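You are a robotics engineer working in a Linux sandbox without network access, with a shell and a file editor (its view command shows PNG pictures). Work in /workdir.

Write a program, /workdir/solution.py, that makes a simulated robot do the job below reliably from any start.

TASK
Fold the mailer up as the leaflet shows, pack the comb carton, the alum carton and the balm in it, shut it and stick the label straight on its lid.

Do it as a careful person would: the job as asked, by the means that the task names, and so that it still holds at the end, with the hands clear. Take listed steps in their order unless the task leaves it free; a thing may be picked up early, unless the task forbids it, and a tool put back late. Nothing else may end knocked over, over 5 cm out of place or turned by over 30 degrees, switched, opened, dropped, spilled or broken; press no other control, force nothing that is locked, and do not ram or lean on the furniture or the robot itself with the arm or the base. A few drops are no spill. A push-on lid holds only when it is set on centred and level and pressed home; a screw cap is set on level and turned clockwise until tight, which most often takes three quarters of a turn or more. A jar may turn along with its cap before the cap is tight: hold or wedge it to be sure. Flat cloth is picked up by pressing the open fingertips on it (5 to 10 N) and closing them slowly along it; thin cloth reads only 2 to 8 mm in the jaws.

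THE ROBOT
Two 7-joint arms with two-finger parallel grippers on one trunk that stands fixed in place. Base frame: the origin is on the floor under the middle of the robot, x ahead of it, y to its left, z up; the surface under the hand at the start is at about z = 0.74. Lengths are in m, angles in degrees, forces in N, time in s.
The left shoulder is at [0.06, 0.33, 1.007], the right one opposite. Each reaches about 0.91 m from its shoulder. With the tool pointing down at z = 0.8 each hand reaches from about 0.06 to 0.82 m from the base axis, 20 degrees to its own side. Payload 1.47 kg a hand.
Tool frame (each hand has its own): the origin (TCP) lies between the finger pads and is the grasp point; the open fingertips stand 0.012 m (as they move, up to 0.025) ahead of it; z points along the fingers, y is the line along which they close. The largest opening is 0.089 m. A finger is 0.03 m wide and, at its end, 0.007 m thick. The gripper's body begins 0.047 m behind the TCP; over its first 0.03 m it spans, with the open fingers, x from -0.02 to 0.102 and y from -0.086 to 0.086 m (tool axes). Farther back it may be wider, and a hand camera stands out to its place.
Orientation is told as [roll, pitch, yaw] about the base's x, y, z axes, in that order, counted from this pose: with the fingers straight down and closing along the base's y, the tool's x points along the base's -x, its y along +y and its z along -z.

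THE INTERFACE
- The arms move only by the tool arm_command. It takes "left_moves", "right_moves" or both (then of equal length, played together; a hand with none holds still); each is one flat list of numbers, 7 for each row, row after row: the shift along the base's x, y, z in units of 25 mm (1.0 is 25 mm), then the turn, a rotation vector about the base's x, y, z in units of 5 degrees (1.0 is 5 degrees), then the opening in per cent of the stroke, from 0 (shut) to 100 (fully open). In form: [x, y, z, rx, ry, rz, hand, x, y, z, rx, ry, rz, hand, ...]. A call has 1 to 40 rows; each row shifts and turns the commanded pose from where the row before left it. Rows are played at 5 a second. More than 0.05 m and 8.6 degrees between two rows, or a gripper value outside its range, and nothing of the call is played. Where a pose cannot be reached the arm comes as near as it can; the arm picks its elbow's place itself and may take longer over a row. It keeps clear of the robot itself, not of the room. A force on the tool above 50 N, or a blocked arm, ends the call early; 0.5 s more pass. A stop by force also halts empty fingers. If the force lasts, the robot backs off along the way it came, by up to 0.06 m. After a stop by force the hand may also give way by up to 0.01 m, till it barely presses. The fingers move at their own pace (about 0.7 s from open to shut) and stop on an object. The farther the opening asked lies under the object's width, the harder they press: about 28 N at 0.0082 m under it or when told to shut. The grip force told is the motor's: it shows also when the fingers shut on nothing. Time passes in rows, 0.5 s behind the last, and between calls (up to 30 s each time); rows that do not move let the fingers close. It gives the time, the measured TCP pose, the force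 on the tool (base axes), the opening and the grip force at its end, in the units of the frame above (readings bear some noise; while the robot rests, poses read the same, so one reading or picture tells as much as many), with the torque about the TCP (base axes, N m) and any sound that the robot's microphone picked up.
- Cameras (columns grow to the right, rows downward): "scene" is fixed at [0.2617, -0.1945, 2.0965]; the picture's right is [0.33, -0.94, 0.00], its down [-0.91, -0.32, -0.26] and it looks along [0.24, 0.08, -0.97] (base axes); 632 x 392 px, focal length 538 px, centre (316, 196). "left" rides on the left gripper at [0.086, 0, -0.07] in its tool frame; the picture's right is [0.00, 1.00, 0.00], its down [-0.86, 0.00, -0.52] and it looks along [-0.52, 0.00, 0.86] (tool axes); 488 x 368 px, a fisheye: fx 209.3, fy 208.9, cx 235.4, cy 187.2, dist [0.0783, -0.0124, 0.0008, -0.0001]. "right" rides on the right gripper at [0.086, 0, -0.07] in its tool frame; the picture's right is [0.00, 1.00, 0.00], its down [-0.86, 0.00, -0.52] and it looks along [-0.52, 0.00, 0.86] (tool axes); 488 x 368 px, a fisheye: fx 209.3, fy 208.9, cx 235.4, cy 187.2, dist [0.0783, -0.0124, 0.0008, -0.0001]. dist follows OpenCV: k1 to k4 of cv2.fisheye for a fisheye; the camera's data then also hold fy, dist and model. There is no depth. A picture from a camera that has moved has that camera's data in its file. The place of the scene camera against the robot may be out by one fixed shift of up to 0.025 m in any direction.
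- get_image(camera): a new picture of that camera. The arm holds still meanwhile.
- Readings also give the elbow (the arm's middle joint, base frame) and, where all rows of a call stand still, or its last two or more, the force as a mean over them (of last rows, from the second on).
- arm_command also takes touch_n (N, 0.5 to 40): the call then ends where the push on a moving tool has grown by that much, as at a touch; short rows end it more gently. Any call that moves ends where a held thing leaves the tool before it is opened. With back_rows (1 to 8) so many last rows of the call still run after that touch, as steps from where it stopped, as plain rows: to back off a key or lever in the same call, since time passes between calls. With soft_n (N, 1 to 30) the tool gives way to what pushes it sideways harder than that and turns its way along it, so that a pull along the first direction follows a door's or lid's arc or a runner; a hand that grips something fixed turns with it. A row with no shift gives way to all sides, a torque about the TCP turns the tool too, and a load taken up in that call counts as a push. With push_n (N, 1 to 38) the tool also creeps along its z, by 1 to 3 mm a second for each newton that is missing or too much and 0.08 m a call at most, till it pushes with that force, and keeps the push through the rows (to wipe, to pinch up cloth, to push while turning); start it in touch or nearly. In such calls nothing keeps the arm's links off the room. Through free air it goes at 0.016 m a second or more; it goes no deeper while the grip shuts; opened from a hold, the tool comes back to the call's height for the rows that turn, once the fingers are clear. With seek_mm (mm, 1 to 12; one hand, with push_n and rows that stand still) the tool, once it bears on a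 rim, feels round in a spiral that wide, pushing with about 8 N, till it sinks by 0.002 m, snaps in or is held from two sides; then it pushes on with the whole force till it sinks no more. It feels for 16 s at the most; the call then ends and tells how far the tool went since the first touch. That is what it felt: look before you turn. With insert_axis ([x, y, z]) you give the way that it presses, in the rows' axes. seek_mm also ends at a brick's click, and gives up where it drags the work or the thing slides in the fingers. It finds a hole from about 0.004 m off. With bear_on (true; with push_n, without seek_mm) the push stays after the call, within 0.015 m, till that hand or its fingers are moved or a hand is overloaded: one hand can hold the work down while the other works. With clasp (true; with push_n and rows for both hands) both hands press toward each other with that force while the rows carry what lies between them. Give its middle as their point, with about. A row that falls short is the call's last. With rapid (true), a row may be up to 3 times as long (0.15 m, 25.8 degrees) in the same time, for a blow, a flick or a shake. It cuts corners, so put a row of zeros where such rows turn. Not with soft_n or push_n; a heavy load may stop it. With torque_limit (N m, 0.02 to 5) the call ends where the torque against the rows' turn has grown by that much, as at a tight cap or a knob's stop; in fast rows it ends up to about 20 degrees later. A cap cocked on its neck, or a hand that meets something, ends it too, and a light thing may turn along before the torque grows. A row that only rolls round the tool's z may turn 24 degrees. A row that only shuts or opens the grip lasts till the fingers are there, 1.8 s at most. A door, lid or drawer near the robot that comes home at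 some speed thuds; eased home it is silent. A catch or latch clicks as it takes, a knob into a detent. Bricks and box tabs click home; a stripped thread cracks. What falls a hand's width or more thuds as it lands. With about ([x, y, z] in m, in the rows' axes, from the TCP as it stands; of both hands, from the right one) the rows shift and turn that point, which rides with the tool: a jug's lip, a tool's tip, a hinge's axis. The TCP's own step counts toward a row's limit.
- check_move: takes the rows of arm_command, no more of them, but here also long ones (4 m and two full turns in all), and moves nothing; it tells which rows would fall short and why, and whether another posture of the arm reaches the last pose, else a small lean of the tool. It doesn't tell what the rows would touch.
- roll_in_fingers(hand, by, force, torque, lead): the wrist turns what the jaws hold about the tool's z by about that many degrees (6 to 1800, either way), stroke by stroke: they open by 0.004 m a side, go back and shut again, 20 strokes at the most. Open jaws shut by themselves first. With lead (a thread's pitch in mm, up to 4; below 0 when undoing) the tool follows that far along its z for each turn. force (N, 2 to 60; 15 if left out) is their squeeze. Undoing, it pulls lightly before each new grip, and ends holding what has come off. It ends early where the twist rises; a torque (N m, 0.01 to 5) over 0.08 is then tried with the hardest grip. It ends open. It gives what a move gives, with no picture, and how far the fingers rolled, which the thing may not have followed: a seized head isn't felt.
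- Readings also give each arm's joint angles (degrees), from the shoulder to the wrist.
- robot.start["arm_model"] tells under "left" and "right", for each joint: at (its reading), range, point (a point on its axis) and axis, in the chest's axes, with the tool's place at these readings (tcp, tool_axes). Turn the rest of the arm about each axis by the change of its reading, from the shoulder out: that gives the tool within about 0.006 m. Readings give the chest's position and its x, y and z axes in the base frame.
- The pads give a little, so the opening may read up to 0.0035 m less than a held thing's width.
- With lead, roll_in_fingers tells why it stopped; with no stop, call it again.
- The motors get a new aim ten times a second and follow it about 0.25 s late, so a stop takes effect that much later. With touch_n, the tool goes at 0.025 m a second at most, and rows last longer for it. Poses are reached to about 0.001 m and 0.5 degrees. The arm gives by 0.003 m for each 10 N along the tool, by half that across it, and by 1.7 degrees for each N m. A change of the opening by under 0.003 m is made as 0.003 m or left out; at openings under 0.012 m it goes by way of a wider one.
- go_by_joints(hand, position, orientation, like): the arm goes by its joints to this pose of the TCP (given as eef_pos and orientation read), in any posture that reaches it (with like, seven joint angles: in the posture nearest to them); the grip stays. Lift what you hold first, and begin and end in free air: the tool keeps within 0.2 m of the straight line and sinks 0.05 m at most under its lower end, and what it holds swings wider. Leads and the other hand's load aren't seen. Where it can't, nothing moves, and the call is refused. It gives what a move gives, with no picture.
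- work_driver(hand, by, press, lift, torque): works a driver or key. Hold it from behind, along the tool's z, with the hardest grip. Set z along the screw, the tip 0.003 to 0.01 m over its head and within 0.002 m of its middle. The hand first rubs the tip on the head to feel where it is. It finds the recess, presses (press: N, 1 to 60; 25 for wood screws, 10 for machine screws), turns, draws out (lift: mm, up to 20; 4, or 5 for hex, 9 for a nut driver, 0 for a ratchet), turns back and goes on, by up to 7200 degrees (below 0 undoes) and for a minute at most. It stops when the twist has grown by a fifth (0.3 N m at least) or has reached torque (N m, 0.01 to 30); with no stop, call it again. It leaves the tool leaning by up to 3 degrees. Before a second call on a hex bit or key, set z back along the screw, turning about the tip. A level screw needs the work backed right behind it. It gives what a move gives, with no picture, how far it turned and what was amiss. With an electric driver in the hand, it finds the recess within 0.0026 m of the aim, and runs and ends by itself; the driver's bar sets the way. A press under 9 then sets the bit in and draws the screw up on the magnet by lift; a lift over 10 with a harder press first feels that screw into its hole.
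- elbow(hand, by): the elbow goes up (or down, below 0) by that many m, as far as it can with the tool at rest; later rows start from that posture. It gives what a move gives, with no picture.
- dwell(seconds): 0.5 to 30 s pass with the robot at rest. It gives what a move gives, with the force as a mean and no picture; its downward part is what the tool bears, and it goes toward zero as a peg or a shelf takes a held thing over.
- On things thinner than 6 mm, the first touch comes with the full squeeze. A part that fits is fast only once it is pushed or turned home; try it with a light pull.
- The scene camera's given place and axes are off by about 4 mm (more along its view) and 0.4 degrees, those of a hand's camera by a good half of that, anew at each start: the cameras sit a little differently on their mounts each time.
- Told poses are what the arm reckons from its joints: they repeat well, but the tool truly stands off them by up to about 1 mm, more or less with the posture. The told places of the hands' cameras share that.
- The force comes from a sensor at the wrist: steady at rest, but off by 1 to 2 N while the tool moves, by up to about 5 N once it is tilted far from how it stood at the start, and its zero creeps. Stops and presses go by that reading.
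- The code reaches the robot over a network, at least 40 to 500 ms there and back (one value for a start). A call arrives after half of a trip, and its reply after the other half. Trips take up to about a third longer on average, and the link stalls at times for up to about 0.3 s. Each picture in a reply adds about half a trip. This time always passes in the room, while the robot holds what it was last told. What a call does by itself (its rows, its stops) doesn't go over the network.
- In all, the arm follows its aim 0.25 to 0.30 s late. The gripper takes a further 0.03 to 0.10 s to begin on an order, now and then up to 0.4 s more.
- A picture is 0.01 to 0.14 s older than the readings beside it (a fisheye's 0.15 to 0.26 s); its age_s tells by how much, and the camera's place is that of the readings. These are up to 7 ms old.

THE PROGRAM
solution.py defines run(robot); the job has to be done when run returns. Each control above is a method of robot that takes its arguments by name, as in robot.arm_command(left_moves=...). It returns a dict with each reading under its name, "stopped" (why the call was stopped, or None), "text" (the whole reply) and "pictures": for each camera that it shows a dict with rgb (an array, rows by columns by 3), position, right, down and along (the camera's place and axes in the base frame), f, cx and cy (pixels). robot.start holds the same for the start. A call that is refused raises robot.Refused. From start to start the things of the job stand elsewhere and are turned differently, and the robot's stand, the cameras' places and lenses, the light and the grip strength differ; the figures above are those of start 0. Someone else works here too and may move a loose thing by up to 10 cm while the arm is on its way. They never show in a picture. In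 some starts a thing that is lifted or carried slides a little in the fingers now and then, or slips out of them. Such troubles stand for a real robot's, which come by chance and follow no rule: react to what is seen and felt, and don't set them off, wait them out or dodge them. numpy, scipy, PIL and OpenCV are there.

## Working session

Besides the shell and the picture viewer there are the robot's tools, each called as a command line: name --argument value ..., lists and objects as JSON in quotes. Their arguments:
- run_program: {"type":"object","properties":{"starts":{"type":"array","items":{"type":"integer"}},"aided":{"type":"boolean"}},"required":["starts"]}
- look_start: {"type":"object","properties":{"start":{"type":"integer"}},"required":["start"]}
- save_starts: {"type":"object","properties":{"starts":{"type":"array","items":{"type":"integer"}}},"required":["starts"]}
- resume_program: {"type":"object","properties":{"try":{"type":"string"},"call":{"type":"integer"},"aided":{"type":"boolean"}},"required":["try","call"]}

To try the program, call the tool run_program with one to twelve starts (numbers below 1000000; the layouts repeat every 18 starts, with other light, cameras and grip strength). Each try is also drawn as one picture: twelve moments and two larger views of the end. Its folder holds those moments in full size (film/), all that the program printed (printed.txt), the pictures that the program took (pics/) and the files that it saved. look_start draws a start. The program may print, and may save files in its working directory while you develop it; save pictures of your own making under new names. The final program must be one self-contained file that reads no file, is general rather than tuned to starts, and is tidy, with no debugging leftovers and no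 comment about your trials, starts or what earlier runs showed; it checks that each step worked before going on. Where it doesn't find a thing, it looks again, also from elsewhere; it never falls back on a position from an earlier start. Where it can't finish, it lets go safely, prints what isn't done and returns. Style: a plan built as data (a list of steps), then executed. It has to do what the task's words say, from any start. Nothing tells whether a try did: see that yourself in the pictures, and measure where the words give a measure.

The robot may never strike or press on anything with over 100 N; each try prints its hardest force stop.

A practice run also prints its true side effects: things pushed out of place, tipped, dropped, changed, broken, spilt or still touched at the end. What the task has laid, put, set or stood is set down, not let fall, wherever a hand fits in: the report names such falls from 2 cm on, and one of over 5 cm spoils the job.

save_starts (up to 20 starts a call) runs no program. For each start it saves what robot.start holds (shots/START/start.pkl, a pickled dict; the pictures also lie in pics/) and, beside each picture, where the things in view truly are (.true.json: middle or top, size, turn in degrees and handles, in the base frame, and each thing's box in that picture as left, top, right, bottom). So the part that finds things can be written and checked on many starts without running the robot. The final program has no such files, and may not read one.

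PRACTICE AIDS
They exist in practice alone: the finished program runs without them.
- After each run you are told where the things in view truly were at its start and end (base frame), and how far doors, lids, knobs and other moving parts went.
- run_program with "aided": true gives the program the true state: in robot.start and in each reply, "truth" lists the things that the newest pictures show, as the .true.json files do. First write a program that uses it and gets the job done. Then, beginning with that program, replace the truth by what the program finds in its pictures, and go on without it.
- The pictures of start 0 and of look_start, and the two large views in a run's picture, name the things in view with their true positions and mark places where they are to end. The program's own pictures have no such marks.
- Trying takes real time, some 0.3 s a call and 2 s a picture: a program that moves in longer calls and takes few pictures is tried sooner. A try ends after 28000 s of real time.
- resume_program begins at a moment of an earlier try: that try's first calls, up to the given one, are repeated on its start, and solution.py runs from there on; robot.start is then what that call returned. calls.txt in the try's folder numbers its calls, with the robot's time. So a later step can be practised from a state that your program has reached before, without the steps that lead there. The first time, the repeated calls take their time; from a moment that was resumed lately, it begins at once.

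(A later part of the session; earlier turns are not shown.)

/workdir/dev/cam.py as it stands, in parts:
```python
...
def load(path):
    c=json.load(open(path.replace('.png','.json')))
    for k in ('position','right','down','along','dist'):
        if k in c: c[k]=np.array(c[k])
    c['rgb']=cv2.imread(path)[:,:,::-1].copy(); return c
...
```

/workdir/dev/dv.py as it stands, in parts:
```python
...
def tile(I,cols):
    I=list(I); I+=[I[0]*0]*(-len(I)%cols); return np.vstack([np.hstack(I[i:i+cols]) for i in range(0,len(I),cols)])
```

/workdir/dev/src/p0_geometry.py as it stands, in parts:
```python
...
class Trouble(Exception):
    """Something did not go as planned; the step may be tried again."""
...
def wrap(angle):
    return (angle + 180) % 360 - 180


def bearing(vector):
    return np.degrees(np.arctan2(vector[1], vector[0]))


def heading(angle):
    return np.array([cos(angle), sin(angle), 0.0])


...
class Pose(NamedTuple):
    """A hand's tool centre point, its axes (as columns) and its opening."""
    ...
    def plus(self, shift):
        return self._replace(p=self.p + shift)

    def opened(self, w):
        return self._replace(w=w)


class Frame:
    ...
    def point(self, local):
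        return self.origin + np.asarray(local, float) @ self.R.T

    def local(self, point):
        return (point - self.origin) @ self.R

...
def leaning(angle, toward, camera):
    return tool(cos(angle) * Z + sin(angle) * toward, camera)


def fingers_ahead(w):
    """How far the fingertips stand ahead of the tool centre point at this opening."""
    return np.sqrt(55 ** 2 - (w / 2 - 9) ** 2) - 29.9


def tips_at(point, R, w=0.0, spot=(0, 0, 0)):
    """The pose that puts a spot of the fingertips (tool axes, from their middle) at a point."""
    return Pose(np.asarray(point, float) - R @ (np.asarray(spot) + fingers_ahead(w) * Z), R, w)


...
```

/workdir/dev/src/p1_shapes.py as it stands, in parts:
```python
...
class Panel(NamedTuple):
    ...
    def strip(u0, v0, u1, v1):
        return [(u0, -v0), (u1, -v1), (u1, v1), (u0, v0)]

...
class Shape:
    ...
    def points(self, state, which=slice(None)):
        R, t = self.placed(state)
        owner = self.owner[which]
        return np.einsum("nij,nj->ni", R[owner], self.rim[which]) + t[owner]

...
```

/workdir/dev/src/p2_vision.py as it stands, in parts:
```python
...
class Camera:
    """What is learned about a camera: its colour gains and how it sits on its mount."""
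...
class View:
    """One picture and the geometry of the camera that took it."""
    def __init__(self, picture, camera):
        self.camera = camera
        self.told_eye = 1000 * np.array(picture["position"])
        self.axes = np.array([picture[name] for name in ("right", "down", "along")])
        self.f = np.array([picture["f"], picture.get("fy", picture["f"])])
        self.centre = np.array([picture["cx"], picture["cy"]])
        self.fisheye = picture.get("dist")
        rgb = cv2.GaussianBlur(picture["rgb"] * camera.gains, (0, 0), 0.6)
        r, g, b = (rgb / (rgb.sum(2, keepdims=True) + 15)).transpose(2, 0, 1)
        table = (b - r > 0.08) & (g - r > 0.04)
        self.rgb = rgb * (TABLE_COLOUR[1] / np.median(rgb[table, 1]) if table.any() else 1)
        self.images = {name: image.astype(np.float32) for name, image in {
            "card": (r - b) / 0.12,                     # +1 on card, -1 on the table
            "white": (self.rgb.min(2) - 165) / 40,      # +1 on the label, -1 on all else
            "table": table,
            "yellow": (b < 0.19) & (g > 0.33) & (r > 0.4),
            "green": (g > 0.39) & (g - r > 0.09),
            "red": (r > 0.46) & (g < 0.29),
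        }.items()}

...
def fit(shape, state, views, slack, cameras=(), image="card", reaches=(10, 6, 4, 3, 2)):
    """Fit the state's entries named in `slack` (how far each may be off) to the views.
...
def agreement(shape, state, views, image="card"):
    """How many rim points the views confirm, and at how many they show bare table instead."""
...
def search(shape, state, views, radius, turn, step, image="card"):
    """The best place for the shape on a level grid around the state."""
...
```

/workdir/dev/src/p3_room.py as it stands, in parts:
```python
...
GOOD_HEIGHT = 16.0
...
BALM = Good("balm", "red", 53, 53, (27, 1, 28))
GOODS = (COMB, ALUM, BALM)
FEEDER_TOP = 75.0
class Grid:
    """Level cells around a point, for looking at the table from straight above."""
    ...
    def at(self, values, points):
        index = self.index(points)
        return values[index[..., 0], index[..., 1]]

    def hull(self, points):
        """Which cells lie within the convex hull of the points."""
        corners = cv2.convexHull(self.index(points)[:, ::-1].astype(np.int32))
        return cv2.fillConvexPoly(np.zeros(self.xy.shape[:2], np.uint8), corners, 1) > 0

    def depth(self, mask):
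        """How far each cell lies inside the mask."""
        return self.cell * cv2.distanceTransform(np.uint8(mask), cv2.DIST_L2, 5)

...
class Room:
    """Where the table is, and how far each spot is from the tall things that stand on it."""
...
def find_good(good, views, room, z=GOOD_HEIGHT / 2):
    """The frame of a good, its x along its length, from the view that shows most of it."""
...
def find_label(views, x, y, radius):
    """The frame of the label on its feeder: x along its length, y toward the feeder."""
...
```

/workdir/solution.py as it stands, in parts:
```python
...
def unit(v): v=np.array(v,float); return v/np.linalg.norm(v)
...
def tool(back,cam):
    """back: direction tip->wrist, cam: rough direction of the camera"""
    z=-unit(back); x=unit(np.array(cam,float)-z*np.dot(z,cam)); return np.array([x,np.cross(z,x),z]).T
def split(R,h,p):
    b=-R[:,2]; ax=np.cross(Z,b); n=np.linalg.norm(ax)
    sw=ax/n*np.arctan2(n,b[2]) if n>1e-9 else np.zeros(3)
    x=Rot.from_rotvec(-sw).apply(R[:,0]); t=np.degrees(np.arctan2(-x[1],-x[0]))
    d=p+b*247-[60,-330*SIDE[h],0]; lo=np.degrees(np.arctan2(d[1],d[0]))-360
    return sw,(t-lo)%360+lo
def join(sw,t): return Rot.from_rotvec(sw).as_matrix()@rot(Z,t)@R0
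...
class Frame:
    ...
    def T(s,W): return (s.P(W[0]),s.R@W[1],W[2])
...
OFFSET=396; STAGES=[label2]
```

```bash
cd /workdir/dev; python - <<'EOF'
s=open('src/p2_vision.py').read()
s=s.replace('''            "table": table,
            "yellow": (b < 0.19) & (g > 0.33) & (r > 0.4),
            "green": (g > 0.39) & (g - r > 0.09),
            "red": (r > 0.46) & (g < 0.29),
''','''            "table": table | ((b - r > 0.008) & (abs(self.rgb[..., 1] - 138) < 30)),
            "yellow": (g - b > 0.095) & (g > 0.338) & (r > 0.35),
            "green": (g - b > 0.03) & (g - r > 0.06),
            "red": r - g > 0.13,
''')
open('src/p2_vision.py','w').write(s)
s=open('src/p3_room.py').read()
s=s.replace("cv2.distanceTransform(np.uint8(mask), cv2.DIST_L2, 5)","cv2.distanceTransform(np.uint8(mask), cv2.DIST_L2, 5).clip(0, 999)")
open('src/p3_room.py','w').write(s)
EOF
cat > src/p4_motion.py <<'EOF'
# ---------------------------------------------------------------- motion

FULL_OPENING = 88.8
WRIST = 247.0    # from the tool centre point back to the wrist


class Rig:
    """The robot's two arms, and its latest reply."""

    def __init__(self, robot):
        self.robot, self.reply = robot, robot.start

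    def call(self, control, **arguments):
        try:
            self.reply = getattr(self.robot, control)(**arguments)
        except self.robot.Refused as refusal:
            raise Trouble(f"{control} was refused: {refusal}") from refusal

    def move(self, paths, step=40.0, turn=8.0, **options):
        """Play one list of poses for each hand, in straight rows, and check that they arrive."""
        rows, aims = {hand: [] for hand in paths}, [hand.aim for hand in paths]
        for goals in zip(*paths.values()):
            legs = [(goal.p - aim.p, Rotation.from_matrix(goal.R @ aim.R.T).as_rotvec(degrees=True))
                    for aim, goal in zip(aims, goals)]
            count = max(1, *(int(np.ceil(max(np.linalg.norm(shift) / step,
                                             np.linalg.norm(spin) / turn))) for shift, spin in legs))
            for hand, goal, (shift, spin) in zip(paths, goals, legs):
                opening = min(100, 100 * goal.w / FULL_OPENING)
                rows[hand] += [[*(shift / count / 25), *(spin / count / 5), opening]] * count
            aims = goals
        for first in range(0, max(map(len, rows.values())), 40):
            self.call("arm_command", **options, **{
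                f"{hand.name}_moves": np.ravel(own[first:first + 40]).tolist()
                for hand, own in rows.items()})
            if self.reply["stopped"]:
                break
        stop = self.reply["stopped"]
        astray = any(hand.strayed_from(aim) for hand, aim in zip(paths, aims))
        for hand, aim in zip(paths, aims):
            hand.aim = aim
            if stop or astray or "push_n" in options:
                hand.resync()
        if stop and "left the tool" in stop and not any(hand.carries for hand in paths):
            return self.move({hand: hand.rest_of(path) for hand, path in paths.items()},
                             step, turn, **options)
        need(not stop, stop)
        need(not astray or "push_n" in options, "a hand fell short of its pose")


class Hand:
    def __init__(self, rig, side):
        self.rig, self.side, self.name = rig, side, "left" if side == LEFT else "right"
        self.shoulder = np.array([60.0, -330.0 * side, 1007.0])
        self.aim = self.pose            # the pose last asked for
        self.zero = np.zeros(3)         # the force reading in free air
        self.holds = None               # how it keeps the mailer in place: "press" or "grip"
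        self.carries = False

    def reading(self, name):
        return np.array(self.rig.reply[f"{self.name}_{name}"], float)

    @property
    def pose(self):
        R = Rotation.from_euler("xyz", self.reading("orientation"), degrees=True).as_matrix()
        opening = min(FULL_OPENING, 1000 * self.reading("opening"))
        return Pose(1000 * self.reading("eef_pos"), R @ DOWN, opening)

    @property
    def force(self):
        return self.reading("contact_force") - self.zero

    def tips(self, spot=(0, 0, 0)):
        p, R, w = self.pose
        return p + R @ (np.asarray(spot) + fingers_ahead(w) * Z)

    def resync(self):
        self.aim = self.pose.opened(self.aim.w)

    def strayed_from(self, pose):
        turned = Rotation.from_matrix(self.pose.R @ pose.R.T).magnitude()
        return np.linalg.norm(self.pose.p - pose.p) > 10 or np.degrees(turned) > 4

    def rest_of(self, path):
        return path[np.argmin([np.linalg.norm(pose.p - self.aim.p) for pose in path]):]

    def go(self, *poses, **options):
        self.rig.move({self: poses}, **options)

    def shift(self, shift, **options):
        self.go(self.aim.plus(shift), **options)

    def withdraw(self, distance):
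        self.shift(-distance * self.aim.R[:, 2])

    def grip(self, w):
        self.go(self.aim.opened(w))

    def push(self, force, direction, *poses, **options):
        """Push with this force, at rest or on the way through the poses."""
        self.go(*(poses or [self.aim] * 7), insert_axis=list(map(float, direction)),
                push_n=float(np.clip(force - self.zero @ direction, 1, 38)), **options)

    def ease_off(self, shift):
        """Leave a push, during which the arm's true aim has crept on."""
        row = [*(np.asarray(shift) / 75), 0, 0, 0, min(100, 100 * self.aim.w / FULL_OPENING)]
        self.rig.call("arm_command", **{f"{self.name}_moves": np.tile(row, 3).tolist()})
        self.resync()

    def lean_and_twist(self, pose):
        """The tool's lean from upright, and the bearing of its camera as the wrist can reach it."""
        back = -pose.R[:, 2]
        lean = unit(np.cross(Z, back)) * np.arccos(np.clip(back[2], -1, 1))
        arm = bearing(pose.p + WRIST * back - self.shoulder)
        return lean, arm + wrap(bearing(Rotation.from_rotvec(-lean).apply(pose.R[:, 0])) - arm)

    def crossing(self, goal, height):
        """Poses that rise to this height and lead over the goal, within the wrist's range."""
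        first, last = (pose.plus(Z * max(0, TABLE + height - pose.p[2])) for pose in (self.aim, goal))
        (lean0, twist0), (lean1, twist1) = map(self.lean_and_twist, (first, last))
        return [first] + [
            Pose(first.p + part * (last.p - first.p),
                 Rotation.from_rotvec(lean0 + part * (lean1 - lean0)).as_matrix()
                 @ tool(Z, heading(twist0 + part * (twist1 - twist0))), goal.w)
            for part in np.linspace(0, 1, int(abs(twist1 - twist0) / 30) + 2)[1:]]

    def fly(self, goal, height):
        """Go to a pose in free air by way of this height, with the elbow up."""
        self.go(*self.crossing(goal, height))
        arm = unit(self.aim.p - WRIST * self.aim.R[:, 2] - self.shoulder)
        elbow, level = 1000 * self.reading("elbow") - self.shoulder, unit(np.cross(Z, arm))
        if abs(elbow @ level) > 0.27 * (elbow @ np.cross(arm, level)):
            self.rig.call("elbow", hand=self.name, by=0.3)
        self.resync()
        self.go(goal)
        self.zero = self.reading("contact_force")

    def go_home(self):
        """Go by the joints to a posture with the elbow up and the camera ahead."""
        s = self.side
        self.rig.call("go_by_joints", hand=self.name, position=[0.46, -0.29 * s, 1.03],
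                      orientation=[0, 0, 180], like=[10 * s, -15, 0, 115, 0, 80, 10 * s])
        self.resync()
        self.grip(0)


EOF
cat > src/p5_job.py <<'EOF'
# ---------------------------------------------------------------- the workplace

SQUARE = -90.0    # the mailer's yaw when its front wall faces the robot


class Job:
    """The hands, the cameras and all that has been seen so far."""

    def __init__(self, robot):
        self.rig = Rig(robot)
        self.hands = {side: Hand(self.rig, side) for side in SIDES}
        self.cameras = {hand.name: Camera(robot.start["pictures"][hand.name]["rgb"])
                        for hand in self.hands.values()}
        self.mailer = {}      # its state, as last seen
        self.folds = {}       # the angles that its creased panels are expected at
        self.room = None
        self.goods = {}       # the frame of each good on the table
        self.feeder = None    # the frame of the label on its feeder
        self.views = []

    @property
    def box(self):
        return Frame(self.mailer["x"], self.mailer["y"], self.mailer["yaw"])

    def photograph(self, *sides):
        self.rig.call("dwell", seconds=0.5)
        self.views = []
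        for side in sides or SIDES:
            name = self.hands[side].name
            self.rig.call("get_image", camera=name)
            self.views.append(View(self.rig.reply["pictures"][name], self.cameras[name]))
        return self.views

    def expect(self, folds):
        self.folds.update(folds)
        self.mailer.update(folds)

    def look(self, *unsure):
        """Find the mailer's place and folds anew; the unsure panels may be at any angle."""
        views = self.photograph()
        state = {**self.mailer, **self.folds}
        slack = {"x": 4, "y": 4, "yaw": 2, "lid": 2, **{name: 4 for name in self.folds}}

        def merit(candidate):
            confirmed, denied = agreement(MAILER, candidate, views)
            return confirmed - 2 * denied

        for moved in (False, True):
            if moved:
                state = search(MAILER, state, views, 120, 30, 8)
            for name in unsure:
                angles = sorted(range(-25, 116, 5), key=lambda a: abs(a - state.get(name, 0)))
                state[name] = max(angles, key=lambda angle: merit({**state, name: angle}))
                slack[name] = 5
            state, _ = fit(MAILER, state, views, slack)
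            confirmed, denied = agreement(MAILER, state, views)
            if confirmed > 30 + 4 * denied:
                self.mailer = state
                self.folds.update({name: state[name] for name in unsure})
                return
        raise Trouble("the mailer does not look as expected")

    def fly(self, side, pose):
        """Take a hand over everything on the table to a pose given in the base frame."""
        top = MAILER.points(self.mailer)[:, 2].max() - TABLE
        self.let_go(side)
        self.hands[side].fly(pose, max(top, FEEDER_TOP) + 50)

    def stand_off(self, *sides):
        """Lift hands clear of the mailer, to where their cameras see it."""
        for s in sides:
            x, y, _ = self.box.point((190 * s, -20, 0))
            pose = tips_at((max(x, 400), y, TABLE + 240), leaning(15, -s * Y, -s * Y))
            if self.hands[s].strayed_from(pose):
                self.fly(s, pose)

    def let_go(self, side):
        hand = self.hands[side]
        if hand.holds == "press":
            hand.ease_off(12 * Z)
            hand.grip(0)
        elif hand.holds == "grip":
            hand.grip(40)
        if hand.holds:
            hand.holds = None
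            hand.withdraw(80)

    def press_down(self, s, u, v, w, force):
        """Pin the mailer to the table with the fingertips of hand s."""
        hand, R = self.hands[s], leaning(12, s * X, s * X)

        def above(z, opening=0):
            return self.box(tips_at((u, v, CARD + z), R, opening, (15, 0, 0)))

        self.fly(s, above(85))
        self.look()
        hand.go(above(85), above(9))
        hand.go(above(6, w), above(1.5, w))
        hand.holds = "press"
        hand.push(force, -Z, bear_on=True)
        need(hand.force[2] > force / 2, "the fingers found nothing to press on")


EOF
cat > src/p6_prepare.py <<'EOF'
# ---------------------------------------------------------------- getting ready

class Station(NamedTuple):
    """What a stage of the work asks of the mailer's place, in the mailer's frame."""
    best_x: float
    room: list       # the outline that tall things must stay out of
    footing: list    # spots that need the table under them


FLOOR_CORNERS = [(u, v) for u in (-83, 83) for v in (-40, 40)]
FOR_BACK_WALL = Station(440, [(-225, -48), (-120, -112), (120, -112), (225, -48), (225, 48),
                              (135, 110), (190, 170), (190, 285), (-70, 285), (-225, 48)],
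                        FLOOR_CORNERS)
FOR_FRONT_WALL = Station(480, [(-225, -48), (-120, -112), (0, -190), (130, -190), (225, -48),
                               (225, 48), (130, 150), (-130, 150), (-225, 48)],
                         FLOOR_CORNERS + [(32, -128)])
FOR_THE_REST = Station(465, [(-225, -48), (-170, -110), (170, -110), (250, -70), (250, 95),
                             (130, 200), (-130, 170), (-225, 48)], FLOOR_CORNERS)
STATIONS = (FOR_BACK_WALL, FOR_FRONT_WALL, FOR_THE_REST)


def on_table(spots):
    return np.c_[spots, np.zeros(len(spots))]


def best_place(room, station):
    """The (x, y, yaw) nearest to the best for the arms at which the station's needs are met."""
    corners = on_table(station.room)
    outline = np.linspace(corners, np.roll(corners, 1, 0), 12).reshape(-1, 3)

    def cost(place):
        frame = Frame(*place)
        cramped = 10 - room.grid.at(room.clear, frame.point(outline)).min()
        overhang = 12 - room.grid.at(room.inside, frame.point(on_table(station.footing))).min()
        return (20 * (max(0, cramped) + max(0, overhang))
                + np.hypot(place[0] - station.best_x, 0.6 * place[1]))

    return np.array(min(((x, y, SQUARE) for x in range(280, 600, 5) for y in range(-60, 220, 5)),
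                        key=cost), float)


def drag_route(job, goal):
    """Places (x, y, yaw) that take the flat mailer to the goal without touching tall things."""
    start = np.array([job.mailer[name] for name in ("x", "y", "yaw")])
    rim = MAILER.points(dict(x=0, y=0, yaw=0))[::12] - TABLE * Z
    room, routes = job.room, []
    turn = wrap(goal[2] - start[2])
    for turn in [turn, turn - 360 * np.sign(turn)][:1 + (abs(turn) > 140)]:
        end = np.array([*goal[:2], start[2] + turn])
        for shift in 20 * (np.indices((11, 11)).reshape(2, -1).T - 5):
            via = (start + end)[:2] / 2 + shift
            for parts in ((0.5, 0.5), (0, 1)):
                stops = [start, *([*via, start[2] + part * turn] for part in parts), end]
                routes.append(np.vstack([np.linspace(a, b, 12)[1:] for a, b in zip(stops, stops[1:])]))

    def cost(route):
        clear = np.array([room.grid.at(room.clear, Frame(*place).point(rim)).min() for place in route])
        overhang = 70 - room.grid.at(room.inside, route)
        length = np.linalg.norm(np.diff([start, *route], axis=0), axis=1).sum()
        return length + 10 * ((18 - clear).clip(0).sum() + overhang.clip(0).sum())

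    return min(routes, key=cost)


def survey(job):
    """Find everything, and calibrate the hand cameras on the flat mailer."""
    views = [View(job.rig.robot.start["pictures"][name], camera)
             for name, camera in job.cameras.items()] if job.room is None else []
    for hand in job.hands.values():
        hand.go_home()
    views += job.photograph()
    job.mailer = search(MAILER, dict(x=440, y=40, yaw=SQUARE), job.views, 280, 180, 14)
    close = []
    for s, hand in job.hands.items():
        middle = np.array([np.clip(job.mailer["x"], 420, 500), job.mailer["y"], TABLE])
        for twist, out in ((70, 60), (0, 40), (-95, 120)):
            toward = heading(s * twist)
            job.fly(s, tips_at(middle + (0, -s * out, 200), leaning(8, toward, toward)))
            close += job.photograph(s)
        job.stand_off(s)
    close += job.photograph()
    job.mailer, _ = fit(MAILER, job.mailer, close, dict(x=20, y=20, yaw=10))
    job.mailer, _ = fit(MAILER, job.mailer, close, dict(x=20, y=20, yaw=10),
                        list(job.cameras.values()), reaches=(6, 4, 3, 2, 2))
    job.room = Room(views + close, job.mailer)
    for view in close:
        confirmed, denied = agreement(MAILER, job.mailer, [view])
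        need(confirmed > 10 * denied, "the mailer was not seen lying flat and still")
    job.goods = {good: find_good(good, views + close, job.room) for good in GOODS}
    job.feeder = find_label(views[1::2], 460, -330, 240)


def drag(job, route):
    """Slide the mailer through the places under the left hand's fingertips."""
    hand, box, flat = job.hands[LEFT], job.box, job.mailer.get("back", 0) < 20
    turn = route[-1][2] - box.yaw
    camera = heading(-30 - turn / 2 - box.yaw) if flat else -X
    pose = tips_at((0, 0 if flat else 4, CARD + 1.5), tool(Z, camera), 84 if flat else 14)
    job.stand_off(RIGHT)
    job.fly(LEFT, box(pose.plus(85 * Z)))
    job.look()
    need(np.linalg.norm(job.box.origin - box.origin) < 15, "the mailer has been moved")
    hand.go(job.box(pose.plus(10 * Z)))
    hand.go(job.box(pose))
    hand.holds = "press"
    hand.push(10, -Z)
    grasp = Pose(job.box.local(hand.aim.p), job.box.R.T @ hand.aim.R, hand.aim.w)
    hand.go(*(Frame(*place)(grasp) for place in route), step=12, turn=4)
    job.mailer.update(x=route[-1][0], y=route[-1][1], yaw=wrap(route[-1][2]))
    job.let_go(LEFT)
    job.look()


def bring_to(job, station):
    """Make sure that the mailer lies where the next stage has room."""
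    goal = best_place(job.room, station)
    for _ in range(4):
        box, flat = job.box, job.mailer.get("back", 0) < 20
        askew = abs(wrap(box.yaw - SQUARE)) > (3 if flat else 12)
        if np.linalg.norm(box.origin[:2] - goal[:2]) < 9 and not askew:
            return
        if flat:
            clear_the_way(job, drag_route(job, goal))
        drag(job, drag_route(job, goal) if flat else [goal])
    raise Trouble("the mailer does not follow the fingers")


def clear_the_way(job, route):
    """Set aside the goods that lie where the mailer and the fingers will pass."""
    room, grid = job.room, job.room.grid
    rim = MAILER.points(dict(x=0, y=0, yaw=0))[::6] - TABLE * Z
    areas = [Frame(*place).point(rim) for place in route[::2]]
    areas += [Frame(*best_place(room, stage)).point(on_table(stage.room)) for stage in STATIONS]
    aside = grid.depth(~np.any([grid.hull(area) for area in areas], 0))
    for good in GOODS:
        frame = job.goods[good]
        ends = frame.point([((good.length - good.width) / 2 * s, 0, 0) for s in SIDES])
        if grid.at(aside, ends).min() > good.width / 2 + 8:
            continue
        margin = np.min([aside - 20, room.clear - 110, room.inside - 25] + [
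            np.linalg.norm(grid.xy - job.goods[other].origin[:2], axis=2) - other.length / 2 - 35
            for other in GOODS if other != good], 0) - good.length / 2
        reach = np.linalg.norm(grid.xy - job.hands[LEFT].shoulder[:2], axis=2)
        cost = (np.linalg.norm(grid.xy - frame.origin[:2], axis=2)
                + 20 * ((-margin).clip(0) + (abs(reach - 440) - 130).clip(0)))
        shift = np.array([*(grid.xy.reshape(-1, 2)[cost.argmin()] - frame.origin[:2]), 0])
        set_aside(job, good, frame.origin + shift)


EOF
cat > src/p8_pack.py <<'EOF'
# ---------------------------------------------------------------- packing

CARRY_HEIGHT = 42.0    # of the fingertips, for a good on its way over the table


def pick_up(job, good, lean):
    """Take a good by its long sides with the left hand, which leans toward its camera."""
    hand = job.hands[LEFT]

    def grasp(frame, z, w):
        def strain(toward):
            arm = frame.origin + WRIST * sin(lean) * toward - hand.shoulder
            twist = abs(wrap(bearing(toward) - bearing(arm)))
            return abs(np.linalg.norm(arm[:2]) - 430) + 0.3 * twist + 5 * max(0, twist - 140)

        turns = range(0, 360, 30 if good.length == good.width else 180)
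        toward = min((heading(frame.yaw + turn) for turn in turns), key=strain)
        return tips_at(frame.origin + z * Z, leaning(lean, toward, toward), w)

    for _ in range(4):
        expected = job.goods[good]
        job.fly(LEFT, grasp(expected, 70, good.width + 22))
        seen = job.goods[good] = find_good(good, job.photograph(LEFT), job.room) or seek(job, good)
        if np.linalg.norm(seen.origin - expected.origin) < 20:
            break
    else:
        raise Trouble(f"the {good.name} does not lie still")
    hand.go(*hand.crossing(grasp(seen, 40, good.width + 22), 0))
    hand.go(grasp(seen, GOOD_HEIGHT / 2, good.width + 22))
    hand.go(grasp(seen, GOOD_HEIGHT / 2, good.width + 2))
    hand.grip(good.width - 9)
    need(abs(hand.pose.w - good.width + 1.5) < 4, f"the fingers missed the {good.name}")
    hand.carries = True
    hand.shift((CARRY_HEIGHT - GOOD_HEIGHT / 2) * Z)


def seek(job, good):
    """Look for a good from several places above the table."""
    for x, y, twist in ((460, 330, 0), (430, 300, -110), (560, 150, 60), (400, 430, 90)):
        job.fly(LEFT, tips_at((x, y, TABLE + 250), tool(Z, heading(twist))))
        frame = find_good(good, job.photograph(), job.room)
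        if frame:
            return frame
    raise Trouble(f"the {good.name} is nowhere to be seen")


def set_aside(job, good, spot):
    hand = job.hands[LEFT]
    pick_up(job, good, 12)
    start = job.goods[good]
    hand.shift(spot - start.origin, step=25)
    hand.shift((GOOD_HEIGHT / 2 - CARRY_HEIGHT + 0.5) * Z, step=12)
    hand.carries = False
    hand.grip(good.width + 22)
    hand.shift(70 * Z)
    job.goods[good] = find_good(good, job.photograph(LEFT), job.room) or seek(job, good)


EOF
cat > src/pz_plan.py <<'EOF'
# ---------------------------------------------------------------- the plan

class Step(NamedTuple):
    aim: str
    action: Callable
    arguments: tuple = ()


PLAN = [
    Step("find the mailer, the goods and the label", survey),
    Step("lay the mailer square to the robot", bring_to, (FOR_BACK_WALL,)),
]
ATTEMPTS = 4


def get_clear(job):
    """Let go of everything, gently, and lift both hands."""
    for s, hand in job.hands.items():
        if not hand.holds:
            hand.withdraw(60)
    job.stand_off(*SIDES)


def carry_out(job, step):
    for _ in range(ATTEMPTS):
        try:
            step.action(job, *step.arguments)
            return True
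        except Trouble as trouble:
            print(f"Trying to {step.aim}: {trouble}.")
            get_clear(job)
    return False


def run(robot):
    job = Job(robot)
    for index, step in enumerate(PLAN):
        if not carry_out(job, step):
            print("Not done: " + "; ".join(left.aim for left in PLAN[index:]) + ".")
            return
    print("The mailer is folded, packed, shut and labelled.")
EOF
cat > wrap.py <<'EOF'


# ======== dev wrapper
import pickle as _pk, base64 as _b64, traceback as _tb, time as _time, sys as _sys
_LOG=open('log.txt','w')
def log(*a): print(*a,file=_LOG,flush=True)
print=lambda *a:log('PRINT',*a)
def _r(v,n=0): return str(np.round(np.asarray(v,float),n).tolist() if n else np.round(np.asarray(v,float)).astype(int).tolist()).replace(' ','')
_N={'front':('fw','mailer front wall'),'back':('bw','mailer back wall'),'lid':('l','mailer lid'),'flap':('tf','mailer tuck flap')}
for _s,_w in ((-1,'left'),(1,'right')):
    for _k,_a,_n in (('front ear','fe','front ear'),('back ear','be','back ear'),('wing','lw','lid wing'),('outer','ow','outer wall'),('top','wt','wall top'),('inner','iw','inner wall')): _N[_k,_s]=(_w[0]+_a,f'mailer {_w} {_n}')
class _Spy:
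    def __init__(s,r,n): s._r=r; s.n=n; s.T={}; s.at={}; s.Refused=r.Refused; s.start=r.start; s.take(r.start); s.last=r.start
    def take(s,r):
        for t in r.get('truth',[]): s.T[t['name']]=t; s.at[t['name']]=s.n
    def __getattr__(s,k):
        f=getattr(s._r,k)
        def g(**kw):
            s.n+=1; r=f(**kw); s.take(r); s.last=r
            if r.get('heard'): log('   heard',r['heard'],'at',s.n)
            if r.get('stopped'): log('   stop',s.n,r['stopped'][:90])
            return r
        return g
def _say(job):
    r=SPY.last
    for h in job.hands.values(): log('    ',h.name[0],_r(h.pose.p),_r(r[h.name+'_orientation']),'F',_r(h.force),'w',round(h.pose.w,1),'q',_r(r[h.name+'_joint angles']))
    log('    ',[l[:200] for l in r['text'].split('\n') if ':' not in l[:28] and l.strip()])
def _cmp(job,tag='',full=False,est=None):
    m=SPY.T.get('mailer'); e=est or job.mailer
    if not m: return log(' ',SPY.n,tag,_r([e['x'],e['y'],e['yaw']]))
    d=np.array([e['x']-m['centre'][0]*1000,e['y']-m['centre'][1]*1000,wrap(e['yaw']-m['yaw'])]); o=[]
    for k,(a,n) in _N.items():
        if n in SPY.T and SPY.at[n]>=SPY.n-2:
            t=SPY.T[n]['now']
            if abs(t-e.get(k,0))>(4 if k in('front','back','lid') else 10) or abs(t-_SH.get(k,0))>(6 if not full else 2): o.append(f"{a}={t:.0f}/{e.get(k,0):.0f}"); _SH[k]=t
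    if o or full or np.abs(d[:2]).max()>1.6 or abs(d[2])>1.1 or m['tilt']>1: log(' ',SPY.n,tag,_r([e['x'],e['y'],e['yaw']]),'err',_r(d,1),*o,*([f"tilt{m['tilt']}"] if m['tilt']>1 else []))
    _ERR.append(np.abs(d))
_SH={}; _ERR=[]
def _dump(job):
    d={k:v for k,v in job.__dict__.items() if k in('mailer','folds','cameras','room','feeder','label','packed')}
    d=dict(d,cameras={k:c.__dict__ for k,c in job.cameras.items()},room=job.room and {k:(v.clip(0,255).astype(np.uint8)) for k,v in job.room.__dict__.items() if k!='grid'},feeder=job.feeder and job.feeder.__dict__,
           goods={g.name:f and f.__dict__ for g,f in job.goods.items()},hands={s:dict(holds=h.holds,carries=h.carries,zero=h.zero,aim=tuple(h.aim)) for s,h in job.hands.items()})
    return d
def _new(c,d): o=c.__new__(c); o.__dict__.update(d); return o
def _load(job,d):
    d=dict(d); H=d.pop('hands'); G=d.pop('goods'); job.__dict__.update(d)
    job.cameras={k:_new(Camera,v) for k,v in d['cameras'].items()}; job.room=_new(Room,{**{k:v.astype(float) for k,v in d['room'].items()},'grid':Grid(550,0,450,750,4)}); job.feeder=d['feeder'] and _new(Frame,d['feeder'])
    job.goods={g:G[g.name] and _new(Frame,G[g.name]) for g in GOODS if g.name in G}
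    for s,h in job.hands.items(): h.__dict__.update(H[s]); h.aim=Pose(*h.aim)
_look=Job.look
def _look2(job,*a,**k):
    before=dict(mailer=dict(job.mailer),folds=dict(job.folds),args=a,cameras={k:c.__dict__ for k,c in job.cameras.items()})
    try: return _look(job,*a,**k)
    finally:
        _LOOKS.append(dict(before,n=SPY.n,after=dict(job.mailer),T={k:v for k,v in SPY.T.items() if SPY.at[k]>=SPY.n-1},eyes=[v.told_eye for v in job.views]))
        c,d=agreement(MAILER,job.mailer,job.views); _cmp(job,f'look {c}/{d}',c<60 or d>c/8)
Job.look=_look2; _LOOKS=[]
_need=need
def need(c,m):
    if not c: log('  NEED',SPY.n,m,'<',*[f'{f.name}:{(f.line or "")[:0]}{f.lineno}' for f in _tb.extract_stack()[-5:-1]]); _say(JOB)
    _need(c,m)
def _trace(name,after):
    f=globals()[name]
    def g(*a,**k): r=f(*a,**k); after(r,*a); return r
    globals()[name]=g
def _ferr(f,n,k):
    t=SPY.T.get(n)
    return None if f is None else _r([*(f.origin[:2]-np.array(t['centre'][:2])*1000),(f.yaw-t['yaw']+k/2)%k-k/2]) if t else _r([*f.origin[:2],f.yaw])
_trace('find_good',lambda r,g,*a:log('  found',g.name[:4],_ferr(r,g.name,180 if g!=BALM else 1)) if VERB or r is None else 0)
_trace('find_label',lambda r,*a:log('  found label',_ferr(r,'label',360)))
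_trace('set_aside',lambda r,job,g,spot:log('  aside',g.name,_r(spot[:2])))
_trace('drag',lambda r,job,route:log('  drag to',_r(route[-1]),'via',_r(route[len(route)//3]),'got',_r([job.mailer[k] for k in('x','y','yaw')])))
def tr(tag,*extra): _cmp(JOB,tag+' '+' '.join(map(str,extra))+' '+' '.join(h.name[0].upper()+_r(JOB.box.R.T@h.force) for h in JOB.hands.values() if np.linalg.norm(h.force)>2.5),True)
def run(robot):
    global SPY,JOB
    SPY=_Spy(robot,OFFSET); states={}
    if STATE:
        import zlib
        job=JOB=Job.__new__(Job); job.rig=Rig(SPY); job.hands={s:Hand(job.rig,s) for s in SIDES}; job.views=[]; _load(job,_pk.loads(zlib.decompress(_b64.b64decode(STATE))))
    else: job=JOB=Job(SPY)
    try:
        for i,step in list(enumerate(PLAN))[FIRST:LAST]:
            states[i]=(SPY.n,_dump(job)); n0=SPY.n
            if VERB: log('==',i,step.aim,'@',SPY.n)
            ok=carry_out(job,step); _cmp(job,f'<{i} {step.action.__name__} @{n0}',True)
            if i==0: log('  mounts',*[_r(c.mount,2) for c in job.cameras.values()],'stations',*[_r(best_place(job.room,s)[:2]) for s in STATIONS])
            if not ok: log('FAILED',i,step.aim); break
        else: states[i+1]=(SPY.n,_dump(job)); log('END',SPY.n,'t',round(SPY.last['time']),'max err',_r(np.max(_ERR,0),1) if _ERR else '')
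    except Exception: log(_tb.format_exc()[-900:])
    _pk.dump(dict(states=states,looks=_LOOKS),open('dev.pkl','wb'))
EOF
cat > mk <<'EOF'
#!/usr/bin/env python
"""mk final | mk [run=NNN first=i] [last=j] [tries=n] [verb=1]"""
import sys,glob,pickle,zlib,base64,py_compile
src=''.join(open(f).read() for f in sorted(glob.glob('/workdir/dev/src/p*.py')))
if sys.argv[1:]!=['final']:
    o=dict(a.split('=') for a in sys.argv[1:]); first=int(o.get('first',0)); n=0; st=None
    if 'run' in o:
        d=glob.glob(f'/workdir/runs/{o["run"]}*')[0]; n,S=pickle.load(open(glob.glob(d+'/**/dev.pkl',recursive=True)[0],'rb'))['states'][first]; st=base64.b64encode(zlib.compress(pickle.dumps(S))).decode()
        print('resume',d.split('/')[-1],n)
    src+=f'\nOFFSET={n}; FIRST={first}; LAST={o.get("last")}; VERB={o.get("verb",0)}; STATE={st!r}\n'+(f'ATTEMPTS={o["tries"]}\n' if 'tries' in o else '')+open('/workdir/dev/wrap.py').read()
open('/workdir/solution.py','w').write(src); py_compile.compile('/workdir/solution.py',doraise=True)
EOF
cat > last <<'EOF'
#!/bin/bash
# last N [width]: logs of the newest N runs
for d in $(ls -d /workdir/runs/* | tail -${1:-1}); do echo "# $(basename $d)"; cut -c1-${2:-220} $(find $d -name log.txt); done
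EOF
./mk tries=2 verb=1
```

```text
(no output)
```

run_program --starts '[3,1,15]' --aided true

```text
start 3: the program crashed; ended at 0 s after 0 calls; force stops 0; side effects: none; picture: runs/043_start3/film.png
truly, at the start (base frame, m): mailer middle [0.441, 0.086, 0.741], turned 113.0 degrees; comb carton middle [0.573, 0.385, 0.748], turned 21.0 degrees; mailer inside top [0.438, 0.084, 0.743], turned 113.0 degrees; alum carton middle [0.269, 0.343, 0.748], turned 99.0 degrees; balm middle [0.262, 0.252, 0.748], turned 41.0 degrees; label middle [0.348, -0.236, 0.815], turned -127.0 degrees; mailer left outer wall middle [0.487, -0.021, 0.741], turned to -0.0 degrees (shut 90.0, open 0.0); mailer left wall top middle [0.501, -0.054, 0.741], turned to -0.0 degrees (shut 90.0, open 0.0); mailer left back ear middle [0.411, -0.034, 0.741], turned to 0.0 degrees (shut 90.0, open 0.0); mailer left inner wall middle [0.514, -0.086, 0.741], turned to -0.0 degrees (shut 90.0, open 0.0); mailer left front ear middle [0.548, 0.024, 0.741], turned to -0.0 degrees (shut 90.0, open 0.0); mailer left lid wing middle [0.341, -0.06, 0.741], turned to 0.0 degrees (shut 90.0, open 0.0); mailer back wall middle [0.371, 0.056, 0.741], turned to -0.0 degrees (shut 90.0, open 0.0); mailer front wall middle [0.511, 0.115, 0.741], turned to -0.0 degrees (shut 90.0, open 0.0); mailer lid middle [0.303, 0.027, 0.741], turned to -0.0 degrees (shut 90.0, open 0.0); label feeder middle [0.397, -0.273, 0.777], turned -127.0 degrees
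truly, at the end (base frame, m): mailer middle [0.441, 0.086, 0.741], turned 113.0 degrees; comb carton middle [0.573, 0.385, 0.748], turned 21.0 degrees; mailer inside top [0.438, 0.084, 0.743], turned 113.0 degrees; alum carton middle [0.269, 0.343, 0.748], turned 99.0 degrees; balm middle [0.262, 0.252, 0.748], turned 41.0 degrees; label middle [0.348, -0.236, 0.815], turned -127.0 degrees; mailer left outer wall middle [0.487, -0.021, 0.741], turned to -0.0 degrees (shut 90.0, open 0.0); mailer left wall top middle [0.501, -0.054, 0.741], turned to -0.0 degrees (shut 90.0, open 0.0); mailer left back ear middle [0.411, -0.034, 0.741], turned to 0.0 degrees (shut 90.0, open 0.0); mailer left inner wall middle [0.514, -0.086, 0.741], turned to -0.0 degrees (shut 90.0, open 0.0); mailer left front ear middle [0.548, 0.024, 0.741], turned to -0.0 degrees (shut 90.0, open 0.0); mailer left lid wing middle [0.341, -0.06, 0.741], turned to 0.0 degrees (shut 90.0, open 0.0); mailer back wall middle [0.371, 0.056, 0.741], turned to -0.0 degrees (shut 90.0, open 0.0); mailer front wall middle [0.511, 0.115, 0.741], turned to -0.0 degrees (shut 90.0, open 0.0); mailer lid middle [0.303, 0.027, 0.741], turned to -0.0 degrees (shut 90.0, open 0.0); label feeder middle [0.397, -0.273, 0.777], turned -127.0 degrees
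truly, parts that move: mailer left outer wall turns from 90 (shut) to 0 (open) degrees: -0 at the start, -0 to -0 on the way, -0 at the end; mailer left wall top turns from 90 (shut) to 0 (open) degrees: -0 at the start, -0 to -0 on the way, -0 at the end; mailer left back ear turns from 90 (shut) to 0 (open) degrees: 0 at the start, 0 to 0 on the way, 0 at the end; mailer left inner wall turns from 90 (shut) to 0 (open) degrees: -0 at the start, -0 to -0 on the way, -0 at the end; mailer left front ear turns from 90 (shut) to 0 (open) degrees: -0 at the start, -0 to -0 on the way, -0 at the end; mailer left lid wing turns from 90 (shut) to 0 (open) degrees: 0 at the start, 0 to 0 on the way, 0 at the end; mailer back wall turns from 90 (shut) to 0 (open) degrees: -0 at the start, -0 to -0 on the way, -0 at the end; mailer front wall turns from 90 (shut) to 0 (open) degrees: -0 at the start, -0 to -0 on the way, -0 at the end
Traceback (most recent call last):
  File "solution.py", line 1118, in run
    if VERB: log('==',i,step.aim,'@',SPY.n)
             ~~~^^^^^^^^^^^^^^^^^^^^^^^^^^^
  File "solution.py", line 1040, in log
    def log(*a): print(*a,file=_LOG,flush=True)
                 ~~~~~^^^^^^^^^^^^^^^^^^^^^^^^^
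TypeError: <lambda>() got an unexpected keyword argument 'file'

During handling of the above exception, another exception occurred:

Traceback (most recent call last):
  File "solution.py", line 1123, in run
    except Exception: log(_tb.format_exc()[-900:])
                      ~~~^^^^^^^^^^^^^^^^^^^^^^^^^
  File "solution.py", line 1040, in log
    def log(*a): print(*a,file=_LOG,flush=True)
                 ~~~~~^^^^^^^^^^^^^^^^^^^^^^^^^
TypeError: <lambda>() got an unexpected keyword argument 'file'

start 1: the program crashed; ended at 0 s after 0 calls; force stops 0; side effects: none; picture: runs/043_start1/film.png
truly, at the start (base frame, m): mailer middle [0.295, -0.035, 0.741], turned -93.0 degrees; comb carton middle [0.376, 0.337, 0.748], turned 20.0 degrees; mailer inside top [0.299, -0.035, 0.743], turned -93.0 degrees; alum carton middle [0.269, 0.235, 0.748], turned 170.0 degrees; balm middle [0.443, 0.192, 0.748], turned 48.0 degrees; label middle [0.409, -0.372, 0.815], turned -55.0 degrees; label feeder middle [0.459, -0.337, 0.777], turned -55.0 degrees; mailer right lid wing middle [0.439, -0.137, 0.741], turned to 0.0 degrees (shut 90.0, open 0.0); mailer tuck flap middle [0.516, -0.046, 0.741], turned to -0.0 degrees (shut 90.0, open 0.0); mailer lid middle [0.445, -0.042, 0.741], turned to -0.0 degrees (shut 90.0, open 0.0); mailer right back ear middle [0.364, -0.137, 0.741], turned to 0.0 degrees (shut 90.0, open 0.0); mailer left inner wall middle [0.304, 0.152, 0.741], turned to -0.0 degrees (shut 90.0, open 0.0); mailer left wall top middle [0.303, 0.117, 0.741], turned to -0.0 degrees (shut 90.0, open 0.0); mailer left back ear middle [0.374, 0.06, 0.741], turned to 0.0 degrees (shut 90.0, open 0.0); mailer leaflet middle [0.717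, 0.061, 0.873], turned -84.0 degrees; mailer left lid wing middle [0.449, 0.053, 0.741], turned to 0.0 degrees (shut 90.0, open 0.0)
truly, at the end (base frame, m): mailer middle [0.295, -0.035, 0.741], turned -93.0 degrees; comb carton middle [0.376, 0.337, 0.748], turned 20.0 degrees; mailer inside top [0.299, -0.035, 0.743], turned -93.0 degrees; alum carton middle [0.269, 0.235, 0.748], turned 170.0 degrees; balm middle [0.443, 0.192, 0.748], turned 48.0 degrees; label middle [0.409, -0.372, 0.815], turned -55.0 degrees; label feeder middle [0.459, -0.337, 0.777], turned -55.0 degrees; mailer right lid wing middle [0.439, -0.137, 0.741], turned to 0.0 degrees (shut 90.0, open 0.0); mailer tuck flap middle [0.516, -0.046, 0.741], turned to -0.0 degrees (shut 90.0, open 0.0); mailer lid middle [0.445, -0.042, 0.741], turned to -0.0 degrees (shut 90.0, open 0.0); mailer right back ear middle [0.364, -0.137, 0.741], turned to 0.0 degrees (shut 90.0, open 0.0); mailer left inner wall middle [0.304, 0.152, 0.741], turned to -0.0 degrees (shut 90.0, open 0.0); mailer left wall top middle [0.303, 0.117, 0.741], turned to -0.0 degrees (shut 90.0, open 0.0); mailer left back ear middle [0.374, 0.06, 0.741], turned to 0.0 degrees (shut 90.0, open 0.0); mailer leaflet middle [0.717, 0.061, 0.873], turned -84.0 degrees; mailer left lid wing middle [0.449, 0.053, 0.741], turned to 0.0 degrees (shut 90.0, open 0.0)
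truly, parts that move: mailer right lid wing turns from 90 (shut) to 0 (open) degrees: 0 at the start, 0 to 0 on the way, 0 at the end; mailer tuck flap turns from 90 (shut) to 0 (open) degrees: -0 at the start, -0 to -0 on the way, -0 at the end; mailer lid turns from 90 (shut) to 0 (open) degrees: -0 at the start, -0 to -0 on the way, -0 at the end; mailer right back ear turns from 90 (shut) to 0 (open) degrees: 0 at the start, 0 to 0 on the way, 0 at the end; mailer left inner wall turns from 90 (shut) to 0 (open) degrees: -0 at the start, -0 to -0 on the way, -0 at the end; mailer left wall top turns from 90 (shut) to 0 (open) degrees: -0 at the start, -0 to -0 on the way, -0 at the end; mailer left back ear turns from 90 (shut) to 0 (open) degrees: 0 at the start, 0 to 0 on the way, 0 at the end; mailer left lid wing turns from 90 (shut) to 0 (open) degrees: 0 at the start, 0 to 0 on the way, 0 at the end
Traceback (most recent call last):
  File "solution.py", line 1118, in run
    if VERB: log('==',i,step.aim,'@',SPY.n)
             ~~~^^^^^^^^^^^^^^^^^^^^^^^^^^^
  File "solution.py", line 1040, in log
    def log(*a): print(*a,file=_LOG,flush=True)
                 ~~~~~^^^^^^^^^^^^^^^^^^^^^^^^^
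TypeError: <lambda>() got an unexpected keyword argument 'file'

During handling of the above exception, another exception occurred:

Traceback (most recent call last):
  File "solution.py", line 1123, in run
    except Exception: log(_tb.format_exc()[-900:])
                      ~~~^^^^^^^^^^^^^^^^^^^^^^^^^
  File "solution.py", line 1040, in log
    def log(*a): print(*a,file=_LOG,flush=True)
                 ~~~~~^^^^^^^^^^^^^^^^^^^^^^^^^
TypeError: <lambda>() got an unexpected keyword argument 'file'

start 15: the program crashed; ended at 0 s after 0 calls; force stops 0; side effects: none; picture: runs/043_start15/film.png
truly, at the start (base frame, m): mailer middle [0.506, -0.065, 0.741], turned -126.0 degrees; comb carton middle [0.653, 0.337, 0.748], turned 171.0 degrees; mailer inside top [0.509, -0.067, 0.743], turned -126.0 degrees; alum carton middle [0.57, 0.245, 0.748], turned -67.0 degrees; balm middle [0.426, 0.185, 0.748], turned 145.0 degrees; label middle [0.572, -0.361, 0.815], turned -52.0 degrees; mailer right wall top middle [0.416, -0.187, 0.741], turned to -0.0 degrees (shut 90.0, open 0.0); mailer right outer wall middle [0.437, -0.158, 0.741], turned to -0.0 degrees (shut 90.0, open 0.0); mailer right inner wall middle [0.396, -0.216, 0.741], turned to -0.0 degrees (shut 90.0, open 0.0); mailer right back ear middle [0.508, -0.188, 0.741], turned to 0.0 degrees (shut 90.0, open 0.0); mailer right front ear middle [0.388, -0.101, 0.741], turned to -0.0 degrees (shut 90.0, open 0.0); mailer right lid wing middle [0.57, -0.229, 0.741], turned to 0.0 degrees (shut 90.0, open 0.0); mailer back wall middle [0.567, -0.109, 0.741], turned to -0.0 degrees (shut 90.0, open 0.0); mailer front wall middle [0.445, -0.02, 0.741], turned to 0.0 degrees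 (shut 90.0, open 0.0); label feeder middle [0.62, -0.324, 0.777], turned -52.0 degrees; mailer left inner wall middle [0.616, 0.086, 0.741], turned to -0.0 degrees (shut 90.0, open 0.0)
truly, at the end (base frame, m): mailer middle [0.506, -0.065, 0.741], turned -126.0 degrees; comb carton middle [0.653, 0.337, 0.748], turned 171.0 degrees; mailer inside top [0.509, -0.067, 0.743], turned -126.0 degrees; alum carton middle [0.57, 0.245, 0.748], turned -67.0 degrees; balm middle [0.426, 0.185, 0.748], turned 145.0 degrees; label middle [0.572, -0.361, 0.815], turned -52.0 degrees; mailer right wall top middle [0.416, -0.187, 0.741], turned to -0.0 degrees (shut 90.0, open 0.0); mailer right outer wall middle [0.437, -0.158, 0.741], turned to -0.0 degrees (shut 90.0, open 0.0); mailer right inner wall middle [0.396, -0.216, 0.741], turned to -0.0 degrees (shut 90.0, open 0.0); mailer right back ear middle [0.508, -0.188, 0.741], turned to 0.0 degrees (shut 90.0, open 0.0); mailer right front ear middle [0.388, -0.101, 0.741], turned to -0.0 degrees (shut 90.0, open 0.0); mailer right lid wing middle [0.57, -0.229, 0.741], turned to 0.0 degrees (shut 90.0, open 0.0); mailer back wall middle [0.567, -0.109, 0.741], turned to -0.0 degrees (shut 90.0, open 0.0); mailer front wall middle [0.445, -0.02, 0.741], turned to 0.0 degrees (shut 90.0, open 0.0); label feeder middle [0.62, -0.324, 0.777], turned -52.0 degrees; mailer left inner wall middle [0.616, 0.086, 0.741], turned to -0.0 degrees (shut 90.0, open 0.0)
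truly, parts that move: mailer right wall top turns from 90 (shut) to 0 (open) degrees: -0 at the start, -0 to -0 on the way, -0 at the end; mailer right outer wall turns from 90 (shut) to 0 (open) degrees: -0 at the start, -0 to -0 on the way, -0 at the end; mailer right inner wall turns from 90 (shut) to 0 (open) degrees: -0 at the start, -0 to -0 on the way, -0 at the end; mailer right back ear turns from 90 (shut) to 0 (open) degrees: 0 at the start, 0 to 0 on the way, 0 at the end; mailer right front ear turns from 90 (shut) to 0 (open) degrees: -0 at the start, -0 to -0 on the way, -0 at the end; mailer right lid wing turns from 90 (shut) to 0 (open) degrees: 0 at the start, 0 to 0 on the way, 0 at the end; mailer back wall turns from 90 (shut) to 0 (open) degrees: -0 at the start, -0 to -0 on the way, -0 at the end; mailer front wall turns from 90 (shut) to 0 (open) degrees: 0 at the start, 0 to 0 on the way, 0 at the end
Traceback (most recent call last):
  File "solution.py", line 1118, in run
    if VERB: log('==',i,step.aim,'@',SPY.n)
             ~~~^^^^^^^^^^^^^^^^^^^^^^^^^^^
  File "solution.py", line 1040, in log
    def log(*a): print(*a,file=_LOG,flush=True)
                 ~~~~~^^^^^^^^^^^^^^^^^^^^^^^^^
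TypeError: <lambda>() got an unexpected keyword argument 'file'

During handling of the above exception, another exception occurred:

Traceback (most recent call last):
  File "solution.py", line 1123, in run
    except Exception: log(_tb.format_exc()[-900:])
                      ~~~^^^^^^^^^^^^^^^^^^^^^^^^^
  File "solution.py", line 1040, in log
    def log(*a): print(*a,file=_LOG,flush=True)
                 ~~~~~^^^^^^^^^^^^^^^^^^^^^^^^^
TypeError: <lambda>() got an unexpected keyword argument 'file'
```

```bash
cd /workdir/dev; ./last 3
```

```text
# 043_start1
# 043_start15
# 043_start3
```

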